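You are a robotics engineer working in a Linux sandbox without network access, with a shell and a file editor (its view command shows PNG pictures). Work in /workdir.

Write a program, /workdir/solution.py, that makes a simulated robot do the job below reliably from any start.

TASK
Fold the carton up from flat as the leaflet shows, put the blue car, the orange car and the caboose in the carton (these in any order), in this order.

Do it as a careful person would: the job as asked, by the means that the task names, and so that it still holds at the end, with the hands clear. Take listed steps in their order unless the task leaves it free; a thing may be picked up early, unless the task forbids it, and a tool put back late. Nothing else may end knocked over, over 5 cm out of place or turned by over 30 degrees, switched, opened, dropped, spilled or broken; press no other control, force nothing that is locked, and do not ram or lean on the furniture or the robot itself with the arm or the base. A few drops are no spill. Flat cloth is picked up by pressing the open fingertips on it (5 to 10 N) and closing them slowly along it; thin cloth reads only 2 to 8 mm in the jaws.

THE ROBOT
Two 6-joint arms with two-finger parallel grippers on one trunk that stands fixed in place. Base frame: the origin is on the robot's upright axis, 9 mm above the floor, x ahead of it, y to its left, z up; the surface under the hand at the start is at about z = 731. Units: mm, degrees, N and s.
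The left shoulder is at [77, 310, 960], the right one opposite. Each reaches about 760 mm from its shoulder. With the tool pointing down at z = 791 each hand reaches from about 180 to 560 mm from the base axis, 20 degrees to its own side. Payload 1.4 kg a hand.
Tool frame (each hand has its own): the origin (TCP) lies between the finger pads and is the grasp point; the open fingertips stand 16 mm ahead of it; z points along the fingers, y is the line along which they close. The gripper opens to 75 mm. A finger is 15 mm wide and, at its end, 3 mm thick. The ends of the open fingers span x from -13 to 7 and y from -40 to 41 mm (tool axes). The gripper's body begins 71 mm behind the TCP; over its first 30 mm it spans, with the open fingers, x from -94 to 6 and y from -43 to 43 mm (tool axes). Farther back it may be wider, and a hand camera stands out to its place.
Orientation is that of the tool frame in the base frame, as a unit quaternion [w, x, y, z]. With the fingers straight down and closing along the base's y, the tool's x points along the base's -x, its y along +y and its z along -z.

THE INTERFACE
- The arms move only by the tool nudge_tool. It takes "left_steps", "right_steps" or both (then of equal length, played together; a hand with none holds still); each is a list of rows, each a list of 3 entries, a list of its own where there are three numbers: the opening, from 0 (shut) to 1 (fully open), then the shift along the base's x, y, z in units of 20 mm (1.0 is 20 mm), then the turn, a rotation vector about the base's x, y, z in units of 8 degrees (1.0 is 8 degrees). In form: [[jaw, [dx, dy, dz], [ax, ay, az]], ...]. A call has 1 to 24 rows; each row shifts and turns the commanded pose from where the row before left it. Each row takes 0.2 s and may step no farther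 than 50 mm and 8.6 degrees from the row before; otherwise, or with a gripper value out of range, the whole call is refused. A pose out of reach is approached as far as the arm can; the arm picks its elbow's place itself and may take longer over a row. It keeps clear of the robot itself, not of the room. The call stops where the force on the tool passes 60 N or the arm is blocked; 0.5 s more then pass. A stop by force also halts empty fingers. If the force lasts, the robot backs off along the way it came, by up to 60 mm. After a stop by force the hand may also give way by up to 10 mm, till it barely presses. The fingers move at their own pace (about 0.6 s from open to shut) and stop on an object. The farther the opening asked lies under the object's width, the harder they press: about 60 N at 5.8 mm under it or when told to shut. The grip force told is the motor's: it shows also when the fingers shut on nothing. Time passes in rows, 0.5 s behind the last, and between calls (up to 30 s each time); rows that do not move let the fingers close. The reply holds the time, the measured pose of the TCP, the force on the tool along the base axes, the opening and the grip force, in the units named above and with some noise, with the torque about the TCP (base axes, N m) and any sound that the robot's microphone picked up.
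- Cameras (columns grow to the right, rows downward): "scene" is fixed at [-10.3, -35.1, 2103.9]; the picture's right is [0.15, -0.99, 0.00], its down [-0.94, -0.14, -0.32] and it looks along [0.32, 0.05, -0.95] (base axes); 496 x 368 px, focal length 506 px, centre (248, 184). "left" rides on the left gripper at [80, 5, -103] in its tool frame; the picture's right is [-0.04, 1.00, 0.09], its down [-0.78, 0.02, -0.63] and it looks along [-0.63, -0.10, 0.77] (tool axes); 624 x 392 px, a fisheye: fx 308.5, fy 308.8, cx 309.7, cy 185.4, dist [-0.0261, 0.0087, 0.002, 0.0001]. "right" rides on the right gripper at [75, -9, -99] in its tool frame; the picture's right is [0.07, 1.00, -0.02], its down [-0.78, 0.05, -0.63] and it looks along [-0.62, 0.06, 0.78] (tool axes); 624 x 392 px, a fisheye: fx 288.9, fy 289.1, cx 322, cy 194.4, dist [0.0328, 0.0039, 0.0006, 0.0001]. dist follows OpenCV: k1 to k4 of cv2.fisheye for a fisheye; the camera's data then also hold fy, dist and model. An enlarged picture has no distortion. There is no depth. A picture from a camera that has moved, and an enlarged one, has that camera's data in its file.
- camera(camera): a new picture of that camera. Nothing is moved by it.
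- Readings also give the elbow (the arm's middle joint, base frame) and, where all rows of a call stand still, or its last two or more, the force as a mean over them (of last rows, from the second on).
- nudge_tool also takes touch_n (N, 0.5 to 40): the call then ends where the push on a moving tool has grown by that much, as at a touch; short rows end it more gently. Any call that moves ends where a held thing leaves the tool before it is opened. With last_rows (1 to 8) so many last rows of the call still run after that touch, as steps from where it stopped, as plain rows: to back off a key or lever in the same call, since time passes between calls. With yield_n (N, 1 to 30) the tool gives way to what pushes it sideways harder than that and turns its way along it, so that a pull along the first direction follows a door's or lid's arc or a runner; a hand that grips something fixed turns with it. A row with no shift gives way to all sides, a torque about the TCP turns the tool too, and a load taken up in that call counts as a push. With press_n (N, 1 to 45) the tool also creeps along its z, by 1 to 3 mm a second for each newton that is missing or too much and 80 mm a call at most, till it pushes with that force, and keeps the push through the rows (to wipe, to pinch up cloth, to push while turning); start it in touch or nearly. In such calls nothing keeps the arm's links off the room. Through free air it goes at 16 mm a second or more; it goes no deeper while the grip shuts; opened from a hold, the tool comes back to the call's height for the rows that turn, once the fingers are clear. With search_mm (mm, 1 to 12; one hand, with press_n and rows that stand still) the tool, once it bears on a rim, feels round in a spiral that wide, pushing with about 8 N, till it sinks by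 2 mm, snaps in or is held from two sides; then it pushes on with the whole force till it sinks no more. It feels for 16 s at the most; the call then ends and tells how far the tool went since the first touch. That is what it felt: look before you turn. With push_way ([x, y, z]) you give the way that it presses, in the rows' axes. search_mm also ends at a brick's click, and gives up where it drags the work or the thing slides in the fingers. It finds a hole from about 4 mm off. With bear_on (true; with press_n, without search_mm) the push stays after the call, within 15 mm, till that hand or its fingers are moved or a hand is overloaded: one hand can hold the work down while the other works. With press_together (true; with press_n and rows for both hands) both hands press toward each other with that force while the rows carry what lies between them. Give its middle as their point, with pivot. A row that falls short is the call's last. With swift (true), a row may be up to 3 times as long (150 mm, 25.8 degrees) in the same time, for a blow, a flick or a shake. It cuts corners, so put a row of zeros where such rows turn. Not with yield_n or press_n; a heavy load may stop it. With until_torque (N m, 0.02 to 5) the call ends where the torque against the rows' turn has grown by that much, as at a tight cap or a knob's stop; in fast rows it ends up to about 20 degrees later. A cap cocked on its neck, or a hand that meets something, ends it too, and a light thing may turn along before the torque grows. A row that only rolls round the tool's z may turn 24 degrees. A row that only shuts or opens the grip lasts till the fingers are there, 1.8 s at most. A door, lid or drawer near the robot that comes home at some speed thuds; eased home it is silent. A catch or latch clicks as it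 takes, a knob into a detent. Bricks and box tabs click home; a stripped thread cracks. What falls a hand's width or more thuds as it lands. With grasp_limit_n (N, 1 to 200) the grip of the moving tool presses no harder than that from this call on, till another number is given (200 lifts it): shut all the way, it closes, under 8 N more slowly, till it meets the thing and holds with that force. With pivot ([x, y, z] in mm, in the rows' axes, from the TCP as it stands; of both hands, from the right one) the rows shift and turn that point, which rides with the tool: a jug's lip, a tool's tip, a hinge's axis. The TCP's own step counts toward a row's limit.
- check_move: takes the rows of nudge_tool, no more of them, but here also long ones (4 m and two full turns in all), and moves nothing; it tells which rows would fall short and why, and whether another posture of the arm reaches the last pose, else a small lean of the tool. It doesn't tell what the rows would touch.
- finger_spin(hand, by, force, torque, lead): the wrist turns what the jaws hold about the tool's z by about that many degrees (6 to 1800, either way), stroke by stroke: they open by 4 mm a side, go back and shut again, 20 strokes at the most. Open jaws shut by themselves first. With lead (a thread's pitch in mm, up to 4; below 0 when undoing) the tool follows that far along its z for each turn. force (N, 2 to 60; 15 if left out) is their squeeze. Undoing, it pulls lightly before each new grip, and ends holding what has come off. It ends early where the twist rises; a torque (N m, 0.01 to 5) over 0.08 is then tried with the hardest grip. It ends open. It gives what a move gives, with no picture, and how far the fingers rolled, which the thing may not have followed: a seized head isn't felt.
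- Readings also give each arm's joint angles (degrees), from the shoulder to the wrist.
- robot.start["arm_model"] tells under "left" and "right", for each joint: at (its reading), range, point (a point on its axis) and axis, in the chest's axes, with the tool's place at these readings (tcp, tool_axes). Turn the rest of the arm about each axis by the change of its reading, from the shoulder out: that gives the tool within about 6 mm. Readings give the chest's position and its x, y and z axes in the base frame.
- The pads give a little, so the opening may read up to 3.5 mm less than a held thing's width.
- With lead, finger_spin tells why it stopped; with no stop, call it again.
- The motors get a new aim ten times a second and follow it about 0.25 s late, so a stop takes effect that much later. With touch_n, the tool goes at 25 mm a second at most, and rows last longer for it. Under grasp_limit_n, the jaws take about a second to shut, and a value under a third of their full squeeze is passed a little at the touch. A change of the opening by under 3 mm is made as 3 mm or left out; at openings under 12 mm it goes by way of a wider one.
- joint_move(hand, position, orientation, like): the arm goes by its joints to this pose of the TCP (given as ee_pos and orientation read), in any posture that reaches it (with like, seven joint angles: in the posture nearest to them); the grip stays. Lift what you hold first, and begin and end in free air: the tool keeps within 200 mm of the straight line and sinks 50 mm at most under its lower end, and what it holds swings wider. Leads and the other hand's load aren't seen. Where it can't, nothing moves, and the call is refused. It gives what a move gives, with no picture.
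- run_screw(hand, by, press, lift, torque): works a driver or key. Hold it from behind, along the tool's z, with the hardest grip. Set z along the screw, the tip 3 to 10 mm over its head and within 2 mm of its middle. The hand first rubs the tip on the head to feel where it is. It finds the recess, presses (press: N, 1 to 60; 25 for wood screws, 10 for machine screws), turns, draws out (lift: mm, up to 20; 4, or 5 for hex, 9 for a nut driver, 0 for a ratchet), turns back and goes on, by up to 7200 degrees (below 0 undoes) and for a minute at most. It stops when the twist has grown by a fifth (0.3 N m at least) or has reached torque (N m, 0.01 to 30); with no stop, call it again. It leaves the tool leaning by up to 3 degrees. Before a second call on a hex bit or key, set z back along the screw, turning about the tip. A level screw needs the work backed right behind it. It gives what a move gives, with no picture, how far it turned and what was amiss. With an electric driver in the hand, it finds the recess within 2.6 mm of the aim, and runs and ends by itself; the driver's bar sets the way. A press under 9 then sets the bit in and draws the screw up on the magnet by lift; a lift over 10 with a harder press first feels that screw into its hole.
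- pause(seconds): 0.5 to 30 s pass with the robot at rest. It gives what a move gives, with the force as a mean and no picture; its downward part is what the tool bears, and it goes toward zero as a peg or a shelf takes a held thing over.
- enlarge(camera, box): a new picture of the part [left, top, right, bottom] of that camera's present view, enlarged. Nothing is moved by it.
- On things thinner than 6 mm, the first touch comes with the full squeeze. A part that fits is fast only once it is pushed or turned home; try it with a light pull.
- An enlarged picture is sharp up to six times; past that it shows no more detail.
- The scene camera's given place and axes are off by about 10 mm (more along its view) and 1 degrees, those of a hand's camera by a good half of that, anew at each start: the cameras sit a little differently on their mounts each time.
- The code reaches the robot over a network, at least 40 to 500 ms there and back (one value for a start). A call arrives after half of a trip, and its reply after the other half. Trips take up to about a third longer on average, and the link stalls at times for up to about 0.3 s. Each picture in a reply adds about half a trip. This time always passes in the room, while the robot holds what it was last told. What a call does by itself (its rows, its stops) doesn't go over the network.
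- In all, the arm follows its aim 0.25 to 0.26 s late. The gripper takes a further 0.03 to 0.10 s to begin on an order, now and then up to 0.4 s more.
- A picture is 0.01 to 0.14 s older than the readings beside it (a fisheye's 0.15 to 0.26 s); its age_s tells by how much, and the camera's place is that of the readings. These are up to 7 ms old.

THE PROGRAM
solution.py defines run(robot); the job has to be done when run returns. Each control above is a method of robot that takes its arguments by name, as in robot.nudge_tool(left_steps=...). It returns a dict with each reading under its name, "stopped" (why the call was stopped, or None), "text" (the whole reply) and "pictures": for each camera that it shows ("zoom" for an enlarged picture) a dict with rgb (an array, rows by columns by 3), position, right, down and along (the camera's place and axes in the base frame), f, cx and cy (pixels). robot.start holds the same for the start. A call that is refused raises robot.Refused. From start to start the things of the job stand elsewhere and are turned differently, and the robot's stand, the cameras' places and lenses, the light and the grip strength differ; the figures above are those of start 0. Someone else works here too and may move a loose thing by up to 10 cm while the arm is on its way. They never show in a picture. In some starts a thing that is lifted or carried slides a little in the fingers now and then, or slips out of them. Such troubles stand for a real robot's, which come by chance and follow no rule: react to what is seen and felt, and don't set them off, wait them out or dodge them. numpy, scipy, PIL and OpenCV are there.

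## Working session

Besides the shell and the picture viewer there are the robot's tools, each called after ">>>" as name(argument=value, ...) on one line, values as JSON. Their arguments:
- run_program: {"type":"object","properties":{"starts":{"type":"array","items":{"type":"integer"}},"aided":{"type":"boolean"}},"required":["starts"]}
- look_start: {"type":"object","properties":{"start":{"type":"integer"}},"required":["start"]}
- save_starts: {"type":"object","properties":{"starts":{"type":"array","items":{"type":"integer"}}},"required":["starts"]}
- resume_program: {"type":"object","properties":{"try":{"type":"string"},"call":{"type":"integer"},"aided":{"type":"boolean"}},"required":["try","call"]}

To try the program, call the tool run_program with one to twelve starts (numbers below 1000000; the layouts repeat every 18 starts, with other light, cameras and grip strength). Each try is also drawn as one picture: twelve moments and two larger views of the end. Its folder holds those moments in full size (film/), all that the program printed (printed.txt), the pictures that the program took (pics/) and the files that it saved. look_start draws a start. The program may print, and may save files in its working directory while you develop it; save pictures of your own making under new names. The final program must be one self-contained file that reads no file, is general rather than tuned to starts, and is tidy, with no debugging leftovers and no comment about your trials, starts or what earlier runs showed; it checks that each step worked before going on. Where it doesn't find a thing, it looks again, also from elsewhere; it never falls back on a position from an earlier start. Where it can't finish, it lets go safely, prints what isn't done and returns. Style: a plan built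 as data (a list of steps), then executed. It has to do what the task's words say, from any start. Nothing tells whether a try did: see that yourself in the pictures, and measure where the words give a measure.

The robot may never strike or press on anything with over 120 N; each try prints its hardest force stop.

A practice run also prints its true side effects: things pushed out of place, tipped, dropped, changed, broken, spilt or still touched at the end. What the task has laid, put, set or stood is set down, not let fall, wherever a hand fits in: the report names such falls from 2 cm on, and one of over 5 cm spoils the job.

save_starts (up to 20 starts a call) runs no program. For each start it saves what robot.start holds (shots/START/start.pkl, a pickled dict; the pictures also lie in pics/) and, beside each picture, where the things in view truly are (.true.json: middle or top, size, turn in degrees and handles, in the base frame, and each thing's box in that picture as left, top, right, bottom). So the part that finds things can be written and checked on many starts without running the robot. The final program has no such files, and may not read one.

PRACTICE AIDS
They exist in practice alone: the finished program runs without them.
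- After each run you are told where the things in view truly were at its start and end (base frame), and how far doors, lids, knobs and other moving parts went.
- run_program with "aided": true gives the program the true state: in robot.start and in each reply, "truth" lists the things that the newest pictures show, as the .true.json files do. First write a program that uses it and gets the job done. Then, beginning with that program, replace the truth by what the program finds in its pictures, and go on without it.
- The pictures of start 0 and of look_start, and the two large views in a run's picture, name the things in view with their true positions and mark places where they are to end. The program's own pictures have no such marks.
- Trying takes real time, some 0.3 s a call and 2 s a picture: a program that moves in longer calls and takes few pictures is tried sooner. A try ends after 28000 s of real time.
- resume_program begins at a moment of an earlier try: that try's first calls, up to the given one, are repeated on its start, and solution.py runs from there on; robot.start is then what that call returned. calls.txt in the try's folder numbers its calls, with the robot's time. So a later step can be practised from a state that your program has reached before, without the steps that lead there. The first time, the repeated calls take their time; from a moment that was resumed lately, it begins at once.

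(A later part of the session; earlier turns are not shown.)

```bash
cd /workdir && ls && wc -l src/*.py dev/*.py tools/*.py && cat build.sh
```

```text
build.sh
dev
pics
runs
shots
solution.py
src
start0
tmp
tools
   101 src/10_geometry.py
   236 src/20_arm.py
   148 src/30_vision.py
   103 src/40_carton.py
   146 src/50_space.py
   109 src/60_eyes.py
   349 src/70_folding.py
    56 dev/c10.py
    64 dev/c7.py
    52 dev/dbg.py
    22 dev/e1.py
     4 dev/e10.py
    24 dev/e11.py
    27 dev/e12.py
    15 dev/e2.py
    27 dev/e3.py
    36 dev/e4.py
    37 dev/e5.py
    31 dev/e6.py
    72 dev/e7.py
    19 dev/e8.py
    25 dev/e9.py
     6 dev/ff.py
    25 dev/kin.py
    68 dev/lib0.py
     1 dev/state.py
    12 dev/t1.py
    22 dev/t2.py
    36 dev/t3.py
    14 dev/t4.py
    47 tools/calfit.py
    19 tools/dry.py
    10 tools/env.py
    10 tools/lay.py
     7 tools/lay2.py
     6 tools/mkstate.py
    14 tools/mont.py
    18 tools/rect.py
    14 tools/stiff.py
    12 tools/truths.py
  2044 total
#!/bin/bash
cat src/*.py "$@" > solution.py
```

```bash
cd /workdir && cat src/00* src/10_geometry.py src/20_arm.py
```

```text
"""Folds a roll-end carton up from its flat blank and packs three model cars into it.

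Units are mm, N and degrees (joint vectors: radians). A pose is a 4 x 4 matrix.
The carton's frame lies under the middle of its floor: x towards the back wall,
y towards the left side wall, z up from the mat.
"""
import re
from collections import namedtuple
from itertools import permutations, product

import cv2
import numpy as np
from scipy.optimize import least_squares
from scipy.spatial.distance import cdist
from scipy.spatial.transform import Rotation

X, Y, Z = np.eye(3)


class Trouble(Exception):
    """A step can't go on as it was planned."""


class NoRoom(Trouble):
    """The hands can't get at the work where it lies."""


# ---------------------------------------------------------------- geometry

def vec(*values):
    return np.array(values, float)


def sin(degrees):
    return np.sin(np.radians(degrees))


def cos(degrees):
    return np.cos(np.radians(degrees))


def norm(vectors):
    return np.linalg.norm(vectors, axis=-1)


def unit(vectors):
    return vectors / (norm(vectors)[..., None] + 1e-12)


def turn(axis, degrees=1.0):
    return Rotation.from_rotvec(np.radians(np.multiply(axis, degrees))).as_matrix()


def turn_vector(rotation):
    return np.degrees(Rotation.from_matrix(rotation).as_rotvec())


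def pose_of(position, rotation=np.eye(3)):
    pose = np.zeros(np.shape(position)[:-1] + (4, 4))
    pose[..., :3, :3], pose[..., :3, 3], pose[..., 3, 3] = rotation, position, 1
    return pose


def level_pose(x, y, z, yaw):
    return pose_of(vec(x, y, z), turn(Z, yaw))


def yaw_of(pose):
    return np.degrees(np.arctan2(pose[1, 0], pose[0, 0]))


def carry(pose, points):
    """Points given in the pose's frame, in the frame outside it."""
    return points @ pose[:3, :3].T + pose[:3, 3]


def within(pose, points):
    """Points given outside, in the pose's own frame."""
    return (points - pose[:3, 3]) @ pose[:3, :3]


def nudged(pose, change):
    """The pose shifted by change[:3] and turned on the spot by change[3:]."""
    return pose_of(pose[:3, 3] + change[:3], turn(change[3:]) @ pose[:3, :3])


def change_between(first, second):
    return np.r_[second[:3, 3] - first[:3, 3], turn_vector(second[:3, :3] @ first[:3, :3].T)]


def box_distance(points, low, high):
    """Signed distance of points from a box that lies along the axes."""
    beyond = np.maximum(np.subtract(low, points), points - high)
    return norm(np.maximum(beyond, 0)) + np.minimum(beyond.max(-1), 0)


def downward(yaw=0.0, ahead=0.0, left=0.0):
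    """Fingers down and turned by yaw, then pointed so many degrees towards +x and +y."""
    return turn(vec(left, -ahead, 0)) @ turn(Z, yaw) @ np.diag([-1.0, 1.0, -1.0])


# ---------------------------------------------------------------- the arms

SHOULDER = vec(60, 300, 960)
SHOULDER_OFFSET = 20.0
LINKS = vec(264.0, 252.24, 74.0)
ELBOW_CRANK = np.radians(13.76)
WRIST_TO_TCP = vec(44.0, 0, 166.3)
JOINT_LOW = np.radians([-140, -80, 26, -87, -85, -116])
JOINT_HIGH = np.radians([140, 115, 165, 87, 85, 116])
JOINT_STIFFNESS = vec(350, 350, 350, 17, 14, 11.5) * 1000
FULL_JAW = 75.0
TIP = vec(1.5, 0, 16)

# Balls (x, y, z, radius) that fill the hand, in the tool's frame; a finger's y counts from its pad.
FINGER_BALLS = np.array([
    (1.5, 0, 12, 5), (1, 0, 3, 6), (-9, 0, 1, 5), (0, 2, -10, 7), (-18, 1, -12, 6),
    (-3, 6, -26, 10), (-30, 3, -26, 8), (-6, 10, -46, 14), (-46, 6, -46, 14)], float)
FINGER_CORNERS = np.array([
    (7, 0, 16), (7, 3, 16), (-4, 0, 16), (-4, 3, 16), (7, 7, -6), (-26, 4, -6), (7, 23, -44), (-64, 0, -44),
    (7, 23, -71), (7, 0, -71), (-85, 0, -71)], float)
FINGER_RIDGES = vec(((7, 3, 16), (7, 10, -20)), ((-4, 3, 16), (-40, 4, -20)))
PALM_CORNERS = np.array(list(product((-94, 6), (-50, 0, 50), (-62, -90))), float)
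HAND_BALLS = np.array([
    (-16, 22, -78, 24), (-16, -22, -78, 24), (-72, 22, -78, 24), (-72, -22, -78, 24),
    (-44, 0, -115, 32), (-44, 0, -165, 36), (87, 0, -116, 20), (55, 0, -112, 9), (22, 0, -108, 9)], float)


def axis_turns(axis, angles):
    """Rotation matrices about the x, y or z axis (0, 1, 2) for an array of radians."""
    a, b = (axis + 1) % 3, (axis + 2) % 3
    result = np.zeros(np.shape(angles) + (3, 3))
    result[..., axis, axis] = 1
    result[..., a, a] = result[..., b, b] = np.cos(angles)
    result[..., b, a], result[..., a, b] = np.sin(angles), -np.sin(angles)
    return result


def forward(joints, side):
    """Tool poses, and a point and the axis of each joint, for joint vectors."""
    heading = axis_turns(2, joints[..., 0])
    outward, across = heading[..., 0], heading[..., 1]
    pitch = np.cumsum(joints[..., 1:4], -1) - (0, ELBOW_CRANK, 0)
    points = [SHOULDER * (1, side, 1) + 0 * outward]
    points.append(points[0] + SHOULDER_OFFSET * outward)
    for k, length in enumerate(LINKS):
        angle = pitch[..., k, None]
        points.append(points[-1] + length * (np.sin(angle) * outward + np.cos(angle) * Z))
    wrist = heading @ axis_turns(1, pitch[..., 2])
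    tool = wrist @ axis_turns(0, joints[..., 4]) @ axis_turns(2, joints[..., 5])
    axes = [heading[..., 2], across, across, across, wrist[..., 0], tool[..., 2]]
    pose = pose_of(points[-1] + tool @ WRIST_TO_TCP, tool)
    return pose, np.stack(points + points[-1:], -2), np.stack(axes, -2)


def inverse(poses, side):
    """Joint vectors for tool poses; beyond the reach the elbow comes out straight."""
    tool = poses[..., :3, :3]
    wrist = poses[..., :3, 3] - tool @ WRIST_TO_TCP - SHOULDER * (1, side, 1)
    heading = np.arctan2(wrist[..., 1], wrist[..., 0])
    local = axis_turns(2, -heading) @ tool
    pitch = np.arctan2(local[..., 0, 2], local[..., 2, 2]) % (2 * np.pi)
    swing = -np.arcsin(np.clip(local[..., 1, 2], -1, 1))
    roll = np.arctan2(local[..., 1, 0], local[..., 1, 1])
    out = norm(wrist[..., :2]) - SHOULDER_OFFSET - LINKS[2] * np.sin(pitch)
    up = wrist[..., 2] - LINKS[2] * np.cos(pitch)
    upper, fore = LINKS[:2]
    bend = np.arccos(np.clip((out**2 + up**2 - upper**2 - fore**2) / (2 * upper * fore), -1, 1))
    lift = np.arctan2(out, up) - np.arctan2(fore * np.sin(bend), upper + fore * np.cos(bend))
    elbow = bend + ELBOW_CRANK
    return np.stack([heading, lift, elbow, pitch - lift - elbow, swing, roll], -1)


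def arm_balls(joints, jaws, side):
    """Centres (poses x balls x 3) and radii of balls that fill fingers, hand and forearm."""
    poses, points, axes = forward(joints, side)
    balls = np.vstack([FINGER_BALLS, FINGER_BALLS * (1, -1, 1, 1), HAND_BALLS])
    slide = np.repeat([0.5, -0.5, 0], [len(FINGER_BALLS)] * 2 + [len(HAND_BALLS)])
    local = balls[:, :3] + np.multiply.outer(np.outer(jaws, slide), Y)
    hand = local @ poses[:, :3, :3].transpose(0, 2, 1) + poses[:, None, :3, 3]
    elbow, wrist = points[:, 2], points[:, 3]
    motor = 0.85 * points[:, 4] + 0.15 * wrist - 68 * axes[:, 4]
    arm = [motor] + [wrist + share * (elbow - wrist) for share in np.linspace(0, 1, 6)]
    return np.concatenate([hand, np.stack(arm, 1)], 1), np.r_[balls[:, 3], 40, 51, 36, 33, 33, 36, 58]


# A waypoint: the tool's true pose, its opening, and the force and torque that it is to exert there.
Way = namedtuple("Way", "pose jaw wrench", defaults=[np.zeros(6)])


def way(frame, point, rotation, jaw, at=TIP, force=(0, 0, 0)):
    """Puts the tool's point `at` on a point, pushing there with a force; all in the given frame."""
    bare = Way(frame @ pose_of(point - rotation @ at, rotation), jaw)
    return pushing(bare, at, frame[:3, :3] @ force)


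def pushing(waypoint, at, force):
    lever = waypoint.pose[:3, :3] @ at
    return waypoint._replace(wrench=waypoint.wrench + np.r_[force, np.cross(lever, force)])


def shifted(waypoint, shift):
    return Way(pose_of(waypoint.pose[:3, 3] + shift, waypoint.pose[:3, :3]), waypoint.jaw)


class Hand:
    """One arm: what it reads, what it was told, and how its readings differ from the truth."""

    JOINTS, MOUNT, BASE, SAG = slice(0, 6), slice(6, 12), slice(12, 18), 18
    USUAL_ERRORS = np.r_[np.zeros(18), 2.0]
    ERROR_SPREAD = vec(1, 1.2, 2, 2.5, 2.5, 3.5, 6, 6, 6, 0.7, 0.7, 0.7, 7, 7, 7, 0.7, 1, 0.5, 1.5)

    def __init__(self, name, side, reply):
        self.name, self.side = name, side
        self.errors = self.USUAL_ERRORS.copy()
        self.load = None
        self.read(reply)
        self.command, self.jaw = self.reading, min(self.width, FULL_JAW)

    def read(self, reply):
        w, x, y, z = reply[self.name + "_orientation"]
        self.reading = pose_of(vec(*reply[self.name + "_ee_pos"]), Rotation.from_quat([x, y, z, w]).as_matrix())
        self.joints = inverse(self.reading, self.side)
        self.width = reply[self.name + "_gripper_width"]
        self.squeeze = reply[self.name + "_finger_force"]
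        self.force = vec(*reply[self.name + "_wrist_force"])

    def joint_errors(self, joints, errors):
        result = np.zeros_like(joints) + errors[self.JOINTS]
        pitch = np.cumsum(joints[..., 1:4], -1)[..., 1:] - (ELBOW_CRANK, 0)
        result[..., 2] += errors[self.SAG] * (np.sin(pitch) @ LINKS[1:] - 240) / 300
        return np.radians(result)

    def true_pose(self, joints, errors=None):
        errors = self.errors if errors is None else errors
        return nudged(forward(joints + self.joint_errors(joints, errors), self.side)[0], errors[self.BASE])

    def camera_pose(self, view, errors=None):
        errors = self.errors if errors is None else errors
        return self.true_pose(view.joints, errors) @ nudged(view.mount, errors[self.MOUNT])

    @property
    def pose(self):
        return self.true_pose(self.joints)

    @property
    def here(self):
        return Way(self.pose, self.jaw)

    def solve(self, ways):
        """Joint readings at the waypoints, and the commands that make the soft joints push as asked."""
        poses, base = np.array([w.pose for w in ways]), self.errors[self.BASE]
        joints = inverse(pose_of(poses[:, :3, 3] - base[:3], turn(-base[3:]) @ poses[:, :3, :3]), self.side)
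        joints -= self.joint_errors(joints, self.errors)
        tools, points, axes = forward(joints, self.side)
        wrench = np.array([w.wrench for w in ways])[:, None]
        torque = np.cross(tools[:, None, :3, 3] - points, wrench[..., :3]) + wrench[..., 3:]
        return joints, joints + (torque * axes).sum(-1) / JOINT_STIFFNESS

    def postures(self, ways):
        """The joints at the waypoints as read, as commanded and as they truly stand."""
        return *self.solve(ways), inverse(np.array([w.pose for w in ways]), self.side)


class Rig:
    """The robot: turns waypoints into rows of nudge_tool and takes pictures."""

    ROWS_PER_CALL = 24

    def __init__(self, robot):
        self.robot = robot
        self.left, self.right = Hand("left", 1, robot.start), Hand("right", -1, robot.start)
        self.hands = [self.left, self.right]
        self.clicks = 0

    def other(self, hand):
        return self.right if hand is self.left else self.left

    def rows(self, paths, step, swing):
        """Rows for hands that pass their waypoints together, the waypoint of each row, and the last commands."""
        poses = {hand: [hand.command, *forward(hand.solve(ways)[1], hand.side)[0]] for hand, ways in paths.items()}
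        rows, aims = {hand: [] for hand in paths}, []
        for k in range(min(map(len, paths.values()))):
            changes = {hand: change_between(*poses[hand][k:k + 2]) for hand in paths}
            count = int(max(max(norm(c[:3]) / step, norm(c[3:]) / swing) for c in changes.values())) + 1
            aims += [k] * count
            for hand, change in changes.items():
                jaw = float(np.clip(paths[hand][k].jaw / FULL_JAW, 0, 1))
                rows[hand] += [[jaw, (change[:3] / count / 20).tolist(), (change[3:] / count / 8).tolist()]] * count
        return rows, aims, {hand: poses[hand][-1] for hand in paths}

    def play(self, paths, step=40.0, swing=8.0, **options):
        """Moves through the waypoints, at most step mm and swing degrees in a row."""
        rows, aims, ends = self.rows(paths, step, swing)
        for first in range(0, len(aims), self.ROWS_PER_CALL):
            batch = {hand: hand_rows[first:first + self.ROWS_PER_CALL] for hand, hand_rows in rows.items()}
            reply = self.robot.nudge_tool(**{hand.name + "_steps": batch[hand] for hand in batch}, **options)
            self.clicks += reply["text"].count("click")
            for hand in self.hands:
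                hand.read(reply)
            for hand in batch:
                hand.jaw = batch[hand][-1][0] * FULL_JAW
            if reply["stopped"] or "out of reach" in reply["text"]:
                for hand in batch:
                    hand.command = hand.reading
                gave_way = re.search(r"row (\d+).*left the tool", reply["text"])
                if not gave_way or any(hand.load for hand in batch):
                    raise Trouble(reply["stopped"] or "a pose was out of reach")
                passed = aims[min(first + int(gave_way[1]), len(aims) - 1)]
                return self.play({hand: ways[passed:] for hand, ways in paths.items()}, step, swing, **options)
        for hand, end in ends.items():
            hand.command = end

    def move(self, hand, *ways, **options):
        self.play({hand: ways}, **options)

    def settle(self, hand, goal, tolerance=1.5):
        """In free air: takes out what the soft joints have left of the way to the goal."""
        for _ in range(3):
            hand.command = hand.reading
            if norm(change_between(hand.pose, goal.pose) * (1, 1, 0.5, 1, 1, 0.5)) < tolerance:
                break
            self.move(hand, goal, goal, step=10)

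    def hand_view(self, hand):
        view = View(self.robot.camera(camera=hand.name)["pictures"][hand.name])
        view.joints, view.mount = hand.joints, np.linalg.inv(hand.reading) @ view.told
        view.pose = hand.camera_pose(view)
        for sign in (1, -1):
            view.hide(carry(hand.pose, (FINGER_CORNERS + hand.width / 2 * Y) * (1, sign, 1)), 12)
        view.hide(carry(hand.pose, PALM_CORNERS), 12)
        return view

    def scene_view(self):
        return View(self.robot.camera(camera="scene")["pictures"]["scene"])

cat: 'src/00*': No such file or directory
```

```bash
cd /workdir && cat src/30_vision.py src/40_carton.py src/50_space.py
```

```text
# ---------------------------------------------------------------- pictures

class View:
    """A picture and the lens that took it."""

    def __init__(self, picture):
        self.rgb = np.asarray(picture["rgb"], np.float32)
        axes = np.column_stack([picture["right"], picture["down"], picture["along"]])
        self.told = pose_of(vec(*picture["position"]), turn(turn_vector(axes)))
        self.pose = self.told
        self.focal = vec(picture["f"], picture.get("fy") or picture["f"])
        self.centre = vec(picture["cx"], picture["cy"])
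        self.bulge = vec(*picture["dist"]) if picture.get("model") == "fisheye" else None
        self.size = vec(*self.rgb.shape[1::-1])
        self.hidden = np.zeros(self.rgb.shape[:2], np.uint8)
        self.tint = np.zeros(3, np.float32)
        self.joints = self.mount = None

    def project(self, points, pose=None):
        local = within(self.pose if pose is None else pose, points)
        if self.bulge is None:
            return self.centre + self.focal * local[..., :2] / np.maximum(local[..., 2:], 1)
        angle = np.arctan2(norm(local[..., :2]), local[..., 2])
        radius = angle * np.polyval(np.r_[self.bulge[::-1], 1], np.minimum(angle, 1.3)**2)
        return self.centre + self.focal * unit(local[..., :2]) * radius[..., None]

    def shows(self, pixels):
        inside = ((pixels > 3) & (pixels < self.size - 4)).all(-1)
        if self.bulge is not None:
            inside &= norm((pixels - self.centre) / self.focal) < 0.98
        return inside & (sample(self.hidden, pixels, cv2.INTER_NEAREST) == 0)

    def hide(self, points, margin):
        """Marks the outline of a convex body as not showing what lies behind it."""
        hull = cv2.convexHull(np.clip(self.project(points), -3000, 3000).astype(np.int32))
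        cv2.fillConvexPoly(self.hidden, hull, 1)
        cv2.polylines(self.hidden, [hull], True, 1, 2 * margin + 1)

    def take_white(self, points):
        """Takes the picture's colour cast from points that lie on plain card."""
        pixels = self.project(points)
        colours = np.log(sample(self.rgb, pixels)[self.shows(pixels)] + 6)
        if len(colours) > 10:
            palest = colours[colours.min(1) >= np.median(colours.min(1))]
            self.tint = np.median(palest - palest.mean(1, keepdims=True), 0)

    def paleness(self, blur):
        """High on card; low on the mat, the table, the cars and the robot's hands."""
        return cv2.GaussianBlur(np.log(self.rgb.min(2) + 20), (0, 0), blur)


def sample(image, pixels, method=cv2.INTER_LINEAR):
    grid = pixels.reshape(-1, pixels.shape[-2], 2).astype(np.float32)
    values = cv2.remap(image, grid, None, method, borderMode=cv2.BORDER_REPLICATE)
    return values.reshape(pixels.shape[:-1] + image.shape[2:])


def edge_frames(view, points, tangents, pose=None):
    """Pixels of edge points, with the edge's direction and its right-hand normal there."""
    pixels = view.project(points, pose)
    along = unit(view.project(points + tangents, pose) - pixels)
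    return pixels, along, along[..., ::-1] * (-1, 1)


def snap_to_edges(view, points, tangents, pose, reach):
    """Where pale turns to dark within reach pixels of each outline point."""
    blur = np.clip(reach / 7, 0.7, 2)
    pixels, along, normals = edge_frames(view, points, tangents, pose)
    steps = np.arange(-reach - 1, reach + 1.01, 0.25)
    lines = pixels[:, None] + steps[:, None] * normals[:, None]
    pale = view.paleness(blur)
    profile = np.mean([sample(pale, lines + k * along[:, None], cv2.INTER_CUBIC) for k in (-1.5, 0, 1.5)], 0)
    drop = profile[:, :-8] - profile[:, 8:]
    best = drop.argmax(1)
    found = pixels + steps[best + 4, None] * normals
    good = (drop.max(1) > 0.1 / blur) & (best > 0) & (best < drop.shape[1] - 1)
    return found, normals, good & view.shows(pixels) & view.shows(found)


def fit_camera(view, points, tangents, pose, reaches):
    """The camera's pose that lays an outline on the picture's edges, its covariance and the share that fits."""
    change = np.zeros(6)
    for reach in reaches:
        found, normals, good = snap_to_edges(view, points, tangents, nudged(pose, change), reach)

        def misses(trial):
            off = (view.project(points[good], nudged(pose, trial)) - found[good]) * normals[good]
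            return np.r_[off.sum(1), trial / (50, 50, 50, 15, 15, 15)]

        fit = least_squares(misses, change, loss="cauchy", f_scale=max(0.4, reach / 5))
        change = fit.x
    pose = nudged(pose, change)
    share = (np.abs(fit.fun[:-6]) < 1).sum() / max(view.shows(view.project(points, pose)).sum(), 100)
    return pose, np.linalg.inv(fit.jac.T @ fit.jac + 1e-6 * np.eye(6)), share


def find_fingertips(views, expected):
    """Pixels of the two open fingertips: the peaks of what stays dark in all pictures of a hand."""
    pale = np.max([view.rgb.min(2) / np.percentile(view.rgb.min(2), 92) for view in views], 0)
    tips, half, zoom = [], 32, 4
    for pixel in expected:
        steps = np.arange(-half, half, 1 / zoom)
        patch = sample(cv2.GaussianBlur(pale, (0, 0), 0.6), pixel + np.dstack(np.meshgrid(steps, steps)))
        dark = patch < (np.percentile(patch, 0.5) + np.percentile(patch, 60)) / 2
        _, labels = cv2.connectedComponents(dark.astype(np.uint8))
        rooted = labels[-1][labels[-1] > 0]
        if not len(rooted):
            return None
        rows, columns = np.nonzero(labels == np.bincount(rooted).argmax())
        peak = rows < rows.min() + 2.5 * zoom
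        if rows.min() == 0 or np.ptp(columns[peak]) > 14 * zoom:
            return None
        tips.append(pixel - half + vec(columns[peak].mean(), rows.min()) / zoom)
    return np.array(tips)


def greenness(view):
    """About 1 on the cutting mat and 0 elsewhere."""
    red, green, blue = np.moveaxis(np.log(cv2.GaussianBlur(view.rgb, (0, 0), 1) + 6) - view.tint, -1, 0)
    return np.clip((green - red - 0.08) / 0.14, 0, 1) * (green > blue - 0.08)


def match_outline(views, images, frame, outline, span, yaws, cell):
    """The level pose near a frame at which the images are high inside an outline and low around it."""
    edge = int((norm(outline).max() + 8 * cell) / cell)
    half = edge + int(span / cell)
    x, y = np.meshgrid(*[np.arange(-half, half + 1) * cell] * 2)
    ground = carry(frame, np.dstack([x, y, 0 * x]))
    total = np.zeros(x.shape, np.float32)
    for view, image in zip(views, images):
        pixels = view.project(ground)
        seen = view.shows(pixels).astype(np.float32)
        flat = sample(image.astype(np.float32), pixels) * seen
        around = cv2.GaussianBlur(flat, (0, 0), 3) / (cv2.GaussianBlur(seen, (0, 0), 3) + 1e-3)
        total += np.tanh((flat - around) * 6) * seen
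    found = []
    for yaw in yaws:
        shape = np.zeros((2 * edge + 1,) * 2, np.uint8)
        corners = outline @ turn(Z, yaw)[:2, :2].T / cell + edge
        cv2.fillPoly(shape, [np.round(corners * 16).astype(np.int32)], 255, cv2.LINE_AA, 4)
        shape = shape.astype(np.float32)
        shape -= cv2.GaussianBlur(shape, (0, 0), 3)
        _, score, _, place = cv2.minMaxLoc(cv2.matchTemplate(total, shape / np.abs(shape).sum(), cv2.TM_CCORR))
        found.append((score, *((vec(*place) + edge - half) * cell), 0, yaw))
    score, *place = max(found)
    return frame @ level_pose(*place), score


# ---------------------------------------------------------------- the carton

CARD = 3.0
WALL_HINGE, WALL_EDGE = 81.5, 142.6
EAR_HINGE = 107.3
SIDE_HINGE, TOP_HINGE, INNER_HINGE, SIDE_EDGE = 110.8, 171.9, 178.5, 236.9
WALL_HEIGHT = WALL_EDGE - WALL_HINGE
UPRIGHT = 87.0
BOARD_HALF = vec(155, 400)
BOARD_THICKNESS = 9.0

# A panel is named by its kind and by the signs of x and y where it lies on the blank.
Panel = namedtuple("Panel", "kind x y")
FLOOR = Panel("floor", 0, 0)
WALLS = [Panel("wall", x, 0) for x in (-1, 1)]
EARS = [Panel("ear", x, y) for y in (1, -1) for x in (-1, 1)]
OUTERS = [Panel("outer", 0, y) for y in (-1, 1)]
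INNERS = [Panel("inner", 0, y) for y in (1, -1)]
OUTLINES = {
    "floor": [(81.5, -110.8), (81.5, 110.8), (-81.5, 110.8), (-81.5, -110.8)],
    "wall": [(81.5, -107.3), (142.6, -107.3), (142.6, 107.3), (81.5, 107.3)],
    "ear": [(140.3, 107.3), (136.9, 159), (125, 184.3), (89, 184.3), (85, 180), (85, 107.3)],
    "outer": [(83, 110.8), (83, 171.9), (-83, 171.9), (-83, 110.8)],
    "inner": [(79.1, 178.5), (75.8, 236.9), (-75.8, 236.9), (-79.1, 178.5)],
}
# Cut edges of a quarter of the flat blank, with the card on their left.
CUT_EDGES = [
    ((142.6, 0), (142.6, 105)), ((140.1, 112), (137.1, 156)), ((135.5, 162), (126.4, 181)),
    ((122, 184.3), (91, 184.3)), ((79.1, 178), (75.9, 234)), ((74, 236.9), (61, 236.9)),
    ((24, 236.9), (0, 236.9)), ((28, 106.7), (58, 106.7)), ((58, 101.9), (28, 101.9))]


def along(start, end, spacing):
    count = max(1, round(norm(end - start) / spacing))
    return start + np.outer((np.arange(count) + 0.5) / count, end - start)


def blank_outline():
    """Points on the upper cut edges of the flat blank, and the edges' directions there."""
    points, tangents = [], []
    for (start, end), x, y in product(CUT_EDGES, (1, -1), (1, -1)):
        start, end = vec(*start, CARD) * (x, y, 1), vec(*end, CARD) * (x, y, 1)
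        points.append(along(start, end, 5))
        tangents.append(np.tile(unit(end - start) * x * y, (len(points[-1]), 1)))
    return np.vstack(points), np.vstack(tangents)


def blank_shape():
    quarter = vec((142.6, 107.3), (136.9, 159), (125, 184.3), (79, 184.3), (75.8, 236.9))
    half = np.vstack([quarter, quarter[::-1] * (-1, 1)])
    return np.vstack([half, -half])


def hinged(outward, distance, angle):
    """Folds what lies beyond a crease upwards."""
    pivot = outward * distance + CARD / 2 * Z
    rotation = turn(np.cross(outward, Z), angle)
    return pose_of(pivot - rotation @ pivot, rotation)


def panel_pose(panel, folds):
    """Takes a panel from its place on the flat blank to where the folds put it."""
    x, y = panel.x * X, panel.y * Y
    if panel.kind == "wall":
        return hinged(x, WALL_HINGE, folds[panel])
    if panel.kind == "ear":
        return panel_pose(Panel("wall", panel.x, 0), folds) @ hinged(y, EAR_HINGE, folds[panel])
    if panel.kind == "outer":
        return hinged(y, SIDE_HINGE, folds[panel])
    if panel.kind == "inner":
        roll = hinged(y, TOP_HINGE, folds[panel] / 2) @ hinged(y, INNER_HINGE, folds[panel] / 2)
        return panel_pose(Panel("outer", 0, panel.y), folds) @ roll
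    return np.eye(4)


def flat_corners(panel, height=CARD / 2):
    return np.array([(x * (panel.x or 1), y * (panel.y or 1), height) for x, y in OUTLINES[panel.kind]])


def rim_points(panels, folds):
    """Points along the rims of panels, in the carton's frame."""
    rims = []
    for panel in panels:
        corners = carry(panel_pose(panel, folds), flat_corners(panel))
        rims += [along(start, end, 9) for start, end in zip(corners, corners[1:])]
    return np.vstack(rims)


def facing(panel):
    """The carton's frame turned so that x leads from this wall towards the middle."""
    return level_pose(0, 0, 0, np.degrees(np.arctan2(-panel.y, -panel.x)))


def sprung_back(angle):
    """Where a crease comes to rest after it was bent this far."""
    return max(0.0, 0.53 * angle - 2.5)


def crease_torque(angle, rest, length):
    """N mm that bend a crease of this length from its rest to the angle."""
    return 0.021 * length * (angle - max(rest, sprung_back(angle)))


# ---------------------------------------------------------------- room to move

Car = namedtuple("Car", "pose size")
BEAM = vec(-200, -440, 0), vec(165, 440, 861)
TRUNK = vec(-200, -190, 0), vec(70, 190, 2000)
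FINGER_COUNT = 2 * len(FINGER_BALLS)
HAND_COUNT = FINGER_COUNT + len(HAND_BALLS)
HEADROOM = 65.0


class Space:
    """What is known of the things on the table, and how much room they leave the arms."""

    def __init__(self, carton, board):
        self.carton, self.board = carton, board
        self.folds = {panel: 0.0 for panel in WALLS + EARS + OUTERS + INNERS}
        self.cars = {}

    def standing(self, without=()):
        """Points on the rims of the panels that have left the mat."""
        points = rim_points([panel for panel in self.folds if panel not in without], self.folds)
        return carry(self.carton, points[points[:, 2] > 20])

    def margins(self, hand, ways, card=()):
        """For each waypoint the mm left before a joint's end, the robot's body, the room, a car or the card."""
        jaws = [w.jaw for w in ways]
        gaps = []
        for posture in hand.postures(ways)[1:]:
            centres, radii = arm_balls(posture, jaws, hand.side)
            gaps.append(np.degrees(np.minimum(posture - JOINT_LOW, JOINT_HIGH - posture)) * (3, 3, 1, 3, 3, 3))
            gaps += [box_distance(centres, *box) - radii for box in (BEAM, TRUNK)]
        for side in (1, -1):
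            gaps.append((norm(centres - SHOULDER * (1, side, 1)) - radii - 75)[:, :HAND_COUNT + 2])
        x, y, z = np.moveaxis(within(self.board, centres), -1, 0)
        leaflet = np.maximum(np.maximum((178 - x) * cos(30) + z * sin(30), z - 285), np.abs(y) - 270)
        gaps += [leaflet - radii, 545 - np.abs(y) - radii, (z - radii - 5)[:, FINGER_COUNT:]]
        for car in self.cars.values():
            gaps.append(box_distance(within(car.pose, centres), -car.size / 2, car.size / 2) - radii)
        if len(card):
            nearest = cdist(centres[:, :HAND_COUNT].reshape(-1, 3), card).min(1)
            gaps.append(nearest.reshape(len(ways), -1) - radii[:HAND_COUNT])
        return np.min([gap.min(1) for gap in gaps], 0)

    def rank(self, options, card=(), enough=15.0):
        """The options that have room, best first: their cost grows as the room gets tight."""
        ranked = []
        for hand in {option.hand for option in options}:
            own = [option for option in options if option.hand is hand]
            margins = self.margins(hand, [w for option in own for w in option.ways], card)
            least = np.minimum.reduceat(margins, np.cumsum([0] + [len(option.ways) for option in own[:-1]]))
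            ranked += [option._replace(cost=option.cost + 40 * max(0, 1 - room / enough)**2)
                       for option, room in zip(own, least) if room > 0]
        return sorted(ranked, key=lambda option: option.cost)

    def raised(self, hand, low):
        """Waypoints at travelling height over the given one, drawn aside as far as the reach needs; best first."""
        top = max([self.board[2, 3] + 60, *self.standing()[:, 2]])
        rise = max(0.0, top + HEADROOM - low.pose[2, 3])
        inward = unit((SHOULDER * (1, hand.side, 1) - low.pose[:3, 3]) * (1, 1, 0))
        options = []
        for pull, away, tip in product((0, 20, -20, 45, -45, 80, 120), (0, 50), (0, 10, 20, 35)):
            shift = rise * Z + pull * inward + away * hand.side * Y
            pose = nudged(low.pose, np.r_[shift, tip * np.cross(Z, inward)])
            options.append(Option(abs(pull) / 2 + away / 6 + tip, hand, [Way(pose, low.jaw)]))
        return [option.ways[0] for option in self.rank(options)]


# One way of doing a thing: what speaks against it, who does it, its waypoints, and what else was chosen.
Option = namedtuple("Option", "cost hand ways choice", defaults=[None])


def cost_of(option):
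    return option.cost


def best(options):
    if not options:
        raise NoRoom("the hands have no room for it")
    return min(options, key=cost_of)


def swept(hand, ways):
    """Balls that fill the arm at these waypoints, where it is commanded to be and where it is."""
    centres, radii = arm_balls(np.vstack(hand.postures(ways)[1:]), [w.jaw for w in ways] * 2, hand.side)
    return centres.reshape(2, -1, 3), np.tile(radii, len(ways))


def gap_between(first, second):
    return min((cdist(a, b) - first[1][:, None] - second[1]).min() for a, b in zip(first[0], second[0])) - 12


def joint_path(hand, first, last):
    """Waypoints along the straight line between two postures."""
    ends = hand.solve([first, last])[0]
    count = int(np.degrees(np.abs(ends[1] - ends[0]).max()) / 12) + 2
    return [Way(hand.true_pose(joints), last.jaw) for joints in np.linspace(*ends, count)[1:-1]] + [last]


def line_path(first, last, spacing=35):
    change = change_between(first.pose, last.pose)
    shares = np.linspace(0, 1, int(norm(change[:3]) / spacing) + 2)[1:]
    return [Way(nudged(first.pose, change * share), last.jaw) for share in shares]


class Mover:
    """Takes the hands from place to place through free air."""

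    def __init__(self, rig, space):
        self.rig, self.space = rig, space

    def route(self, hand, goal, other=None):
        """Up, across and down to the goal, past the other hand if that is to stay; None if there is no way."""
        space = self.space
        card, balls = space.standing(), other and swept(other, [other.here])
        detours = [[]] + [[Way(pose_of(vec(x, hand.side * y, 960), downward()), goal.jaw)]
                          for y, x in product((120, 220, 320), (360, 300))]
        for detour, start, end in product(detours, space.raised(hand, hand.here)[:2], space.raised(hand, goal)[:2]):
            stops = [start, *detour, end]
            across = [w for pair in zip(stops, stops[1:]) for w in joint_path(hand, *pair)]
            path = line_path(hand.here, start) + across + line_path(end, goal)
            if space.margins(hand, across, card).min() > -3 and not (other and gap_between(swept(hand, path), balls) < -4):
                return path
        return None

    def make_room(self, hand, balls):
        """Takes the hand out of the way of the other arm's balls, if it is in their way."""
        if gap_between(swept(hand, [hand.here]), balls) > 10:
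            return
        rests = [Option(-y / 10 + abs(x - 270) / 10, hand, [Way(pose_of(vec(x, hand.side * y, 950), downward()), hand.jaw)])
                 for x, y in product((230, 270, 320), range(180, 501, 20))]
        for rest in self.space.rank(rests)[:12]:
            if gap_between(swept(hand, rest.ways), balls) > 0:
                if path := self.route(hand, rest.ways[0], self.rig.other(hand)):
                    return self.rig.move(hand, *path)
        raise Trouble("the %s hand can't get out of the way" % hand.name)

    def travel(self, hand, ways, other_stays=False):
        """Goes to the first waypoint, with the other hand clear of the way there and of those that follow."""
        other = self.rig.other(hand)
        path = self.route(hand, ways[0], other if other_stays else None)
        if not path:
            raise Trouble("no free way for the %s hand" % hand.name)
        if not other_stays:
            self.make_room(other, swept(hand, path + ways))
        self.rig.move(hand, *path)
```

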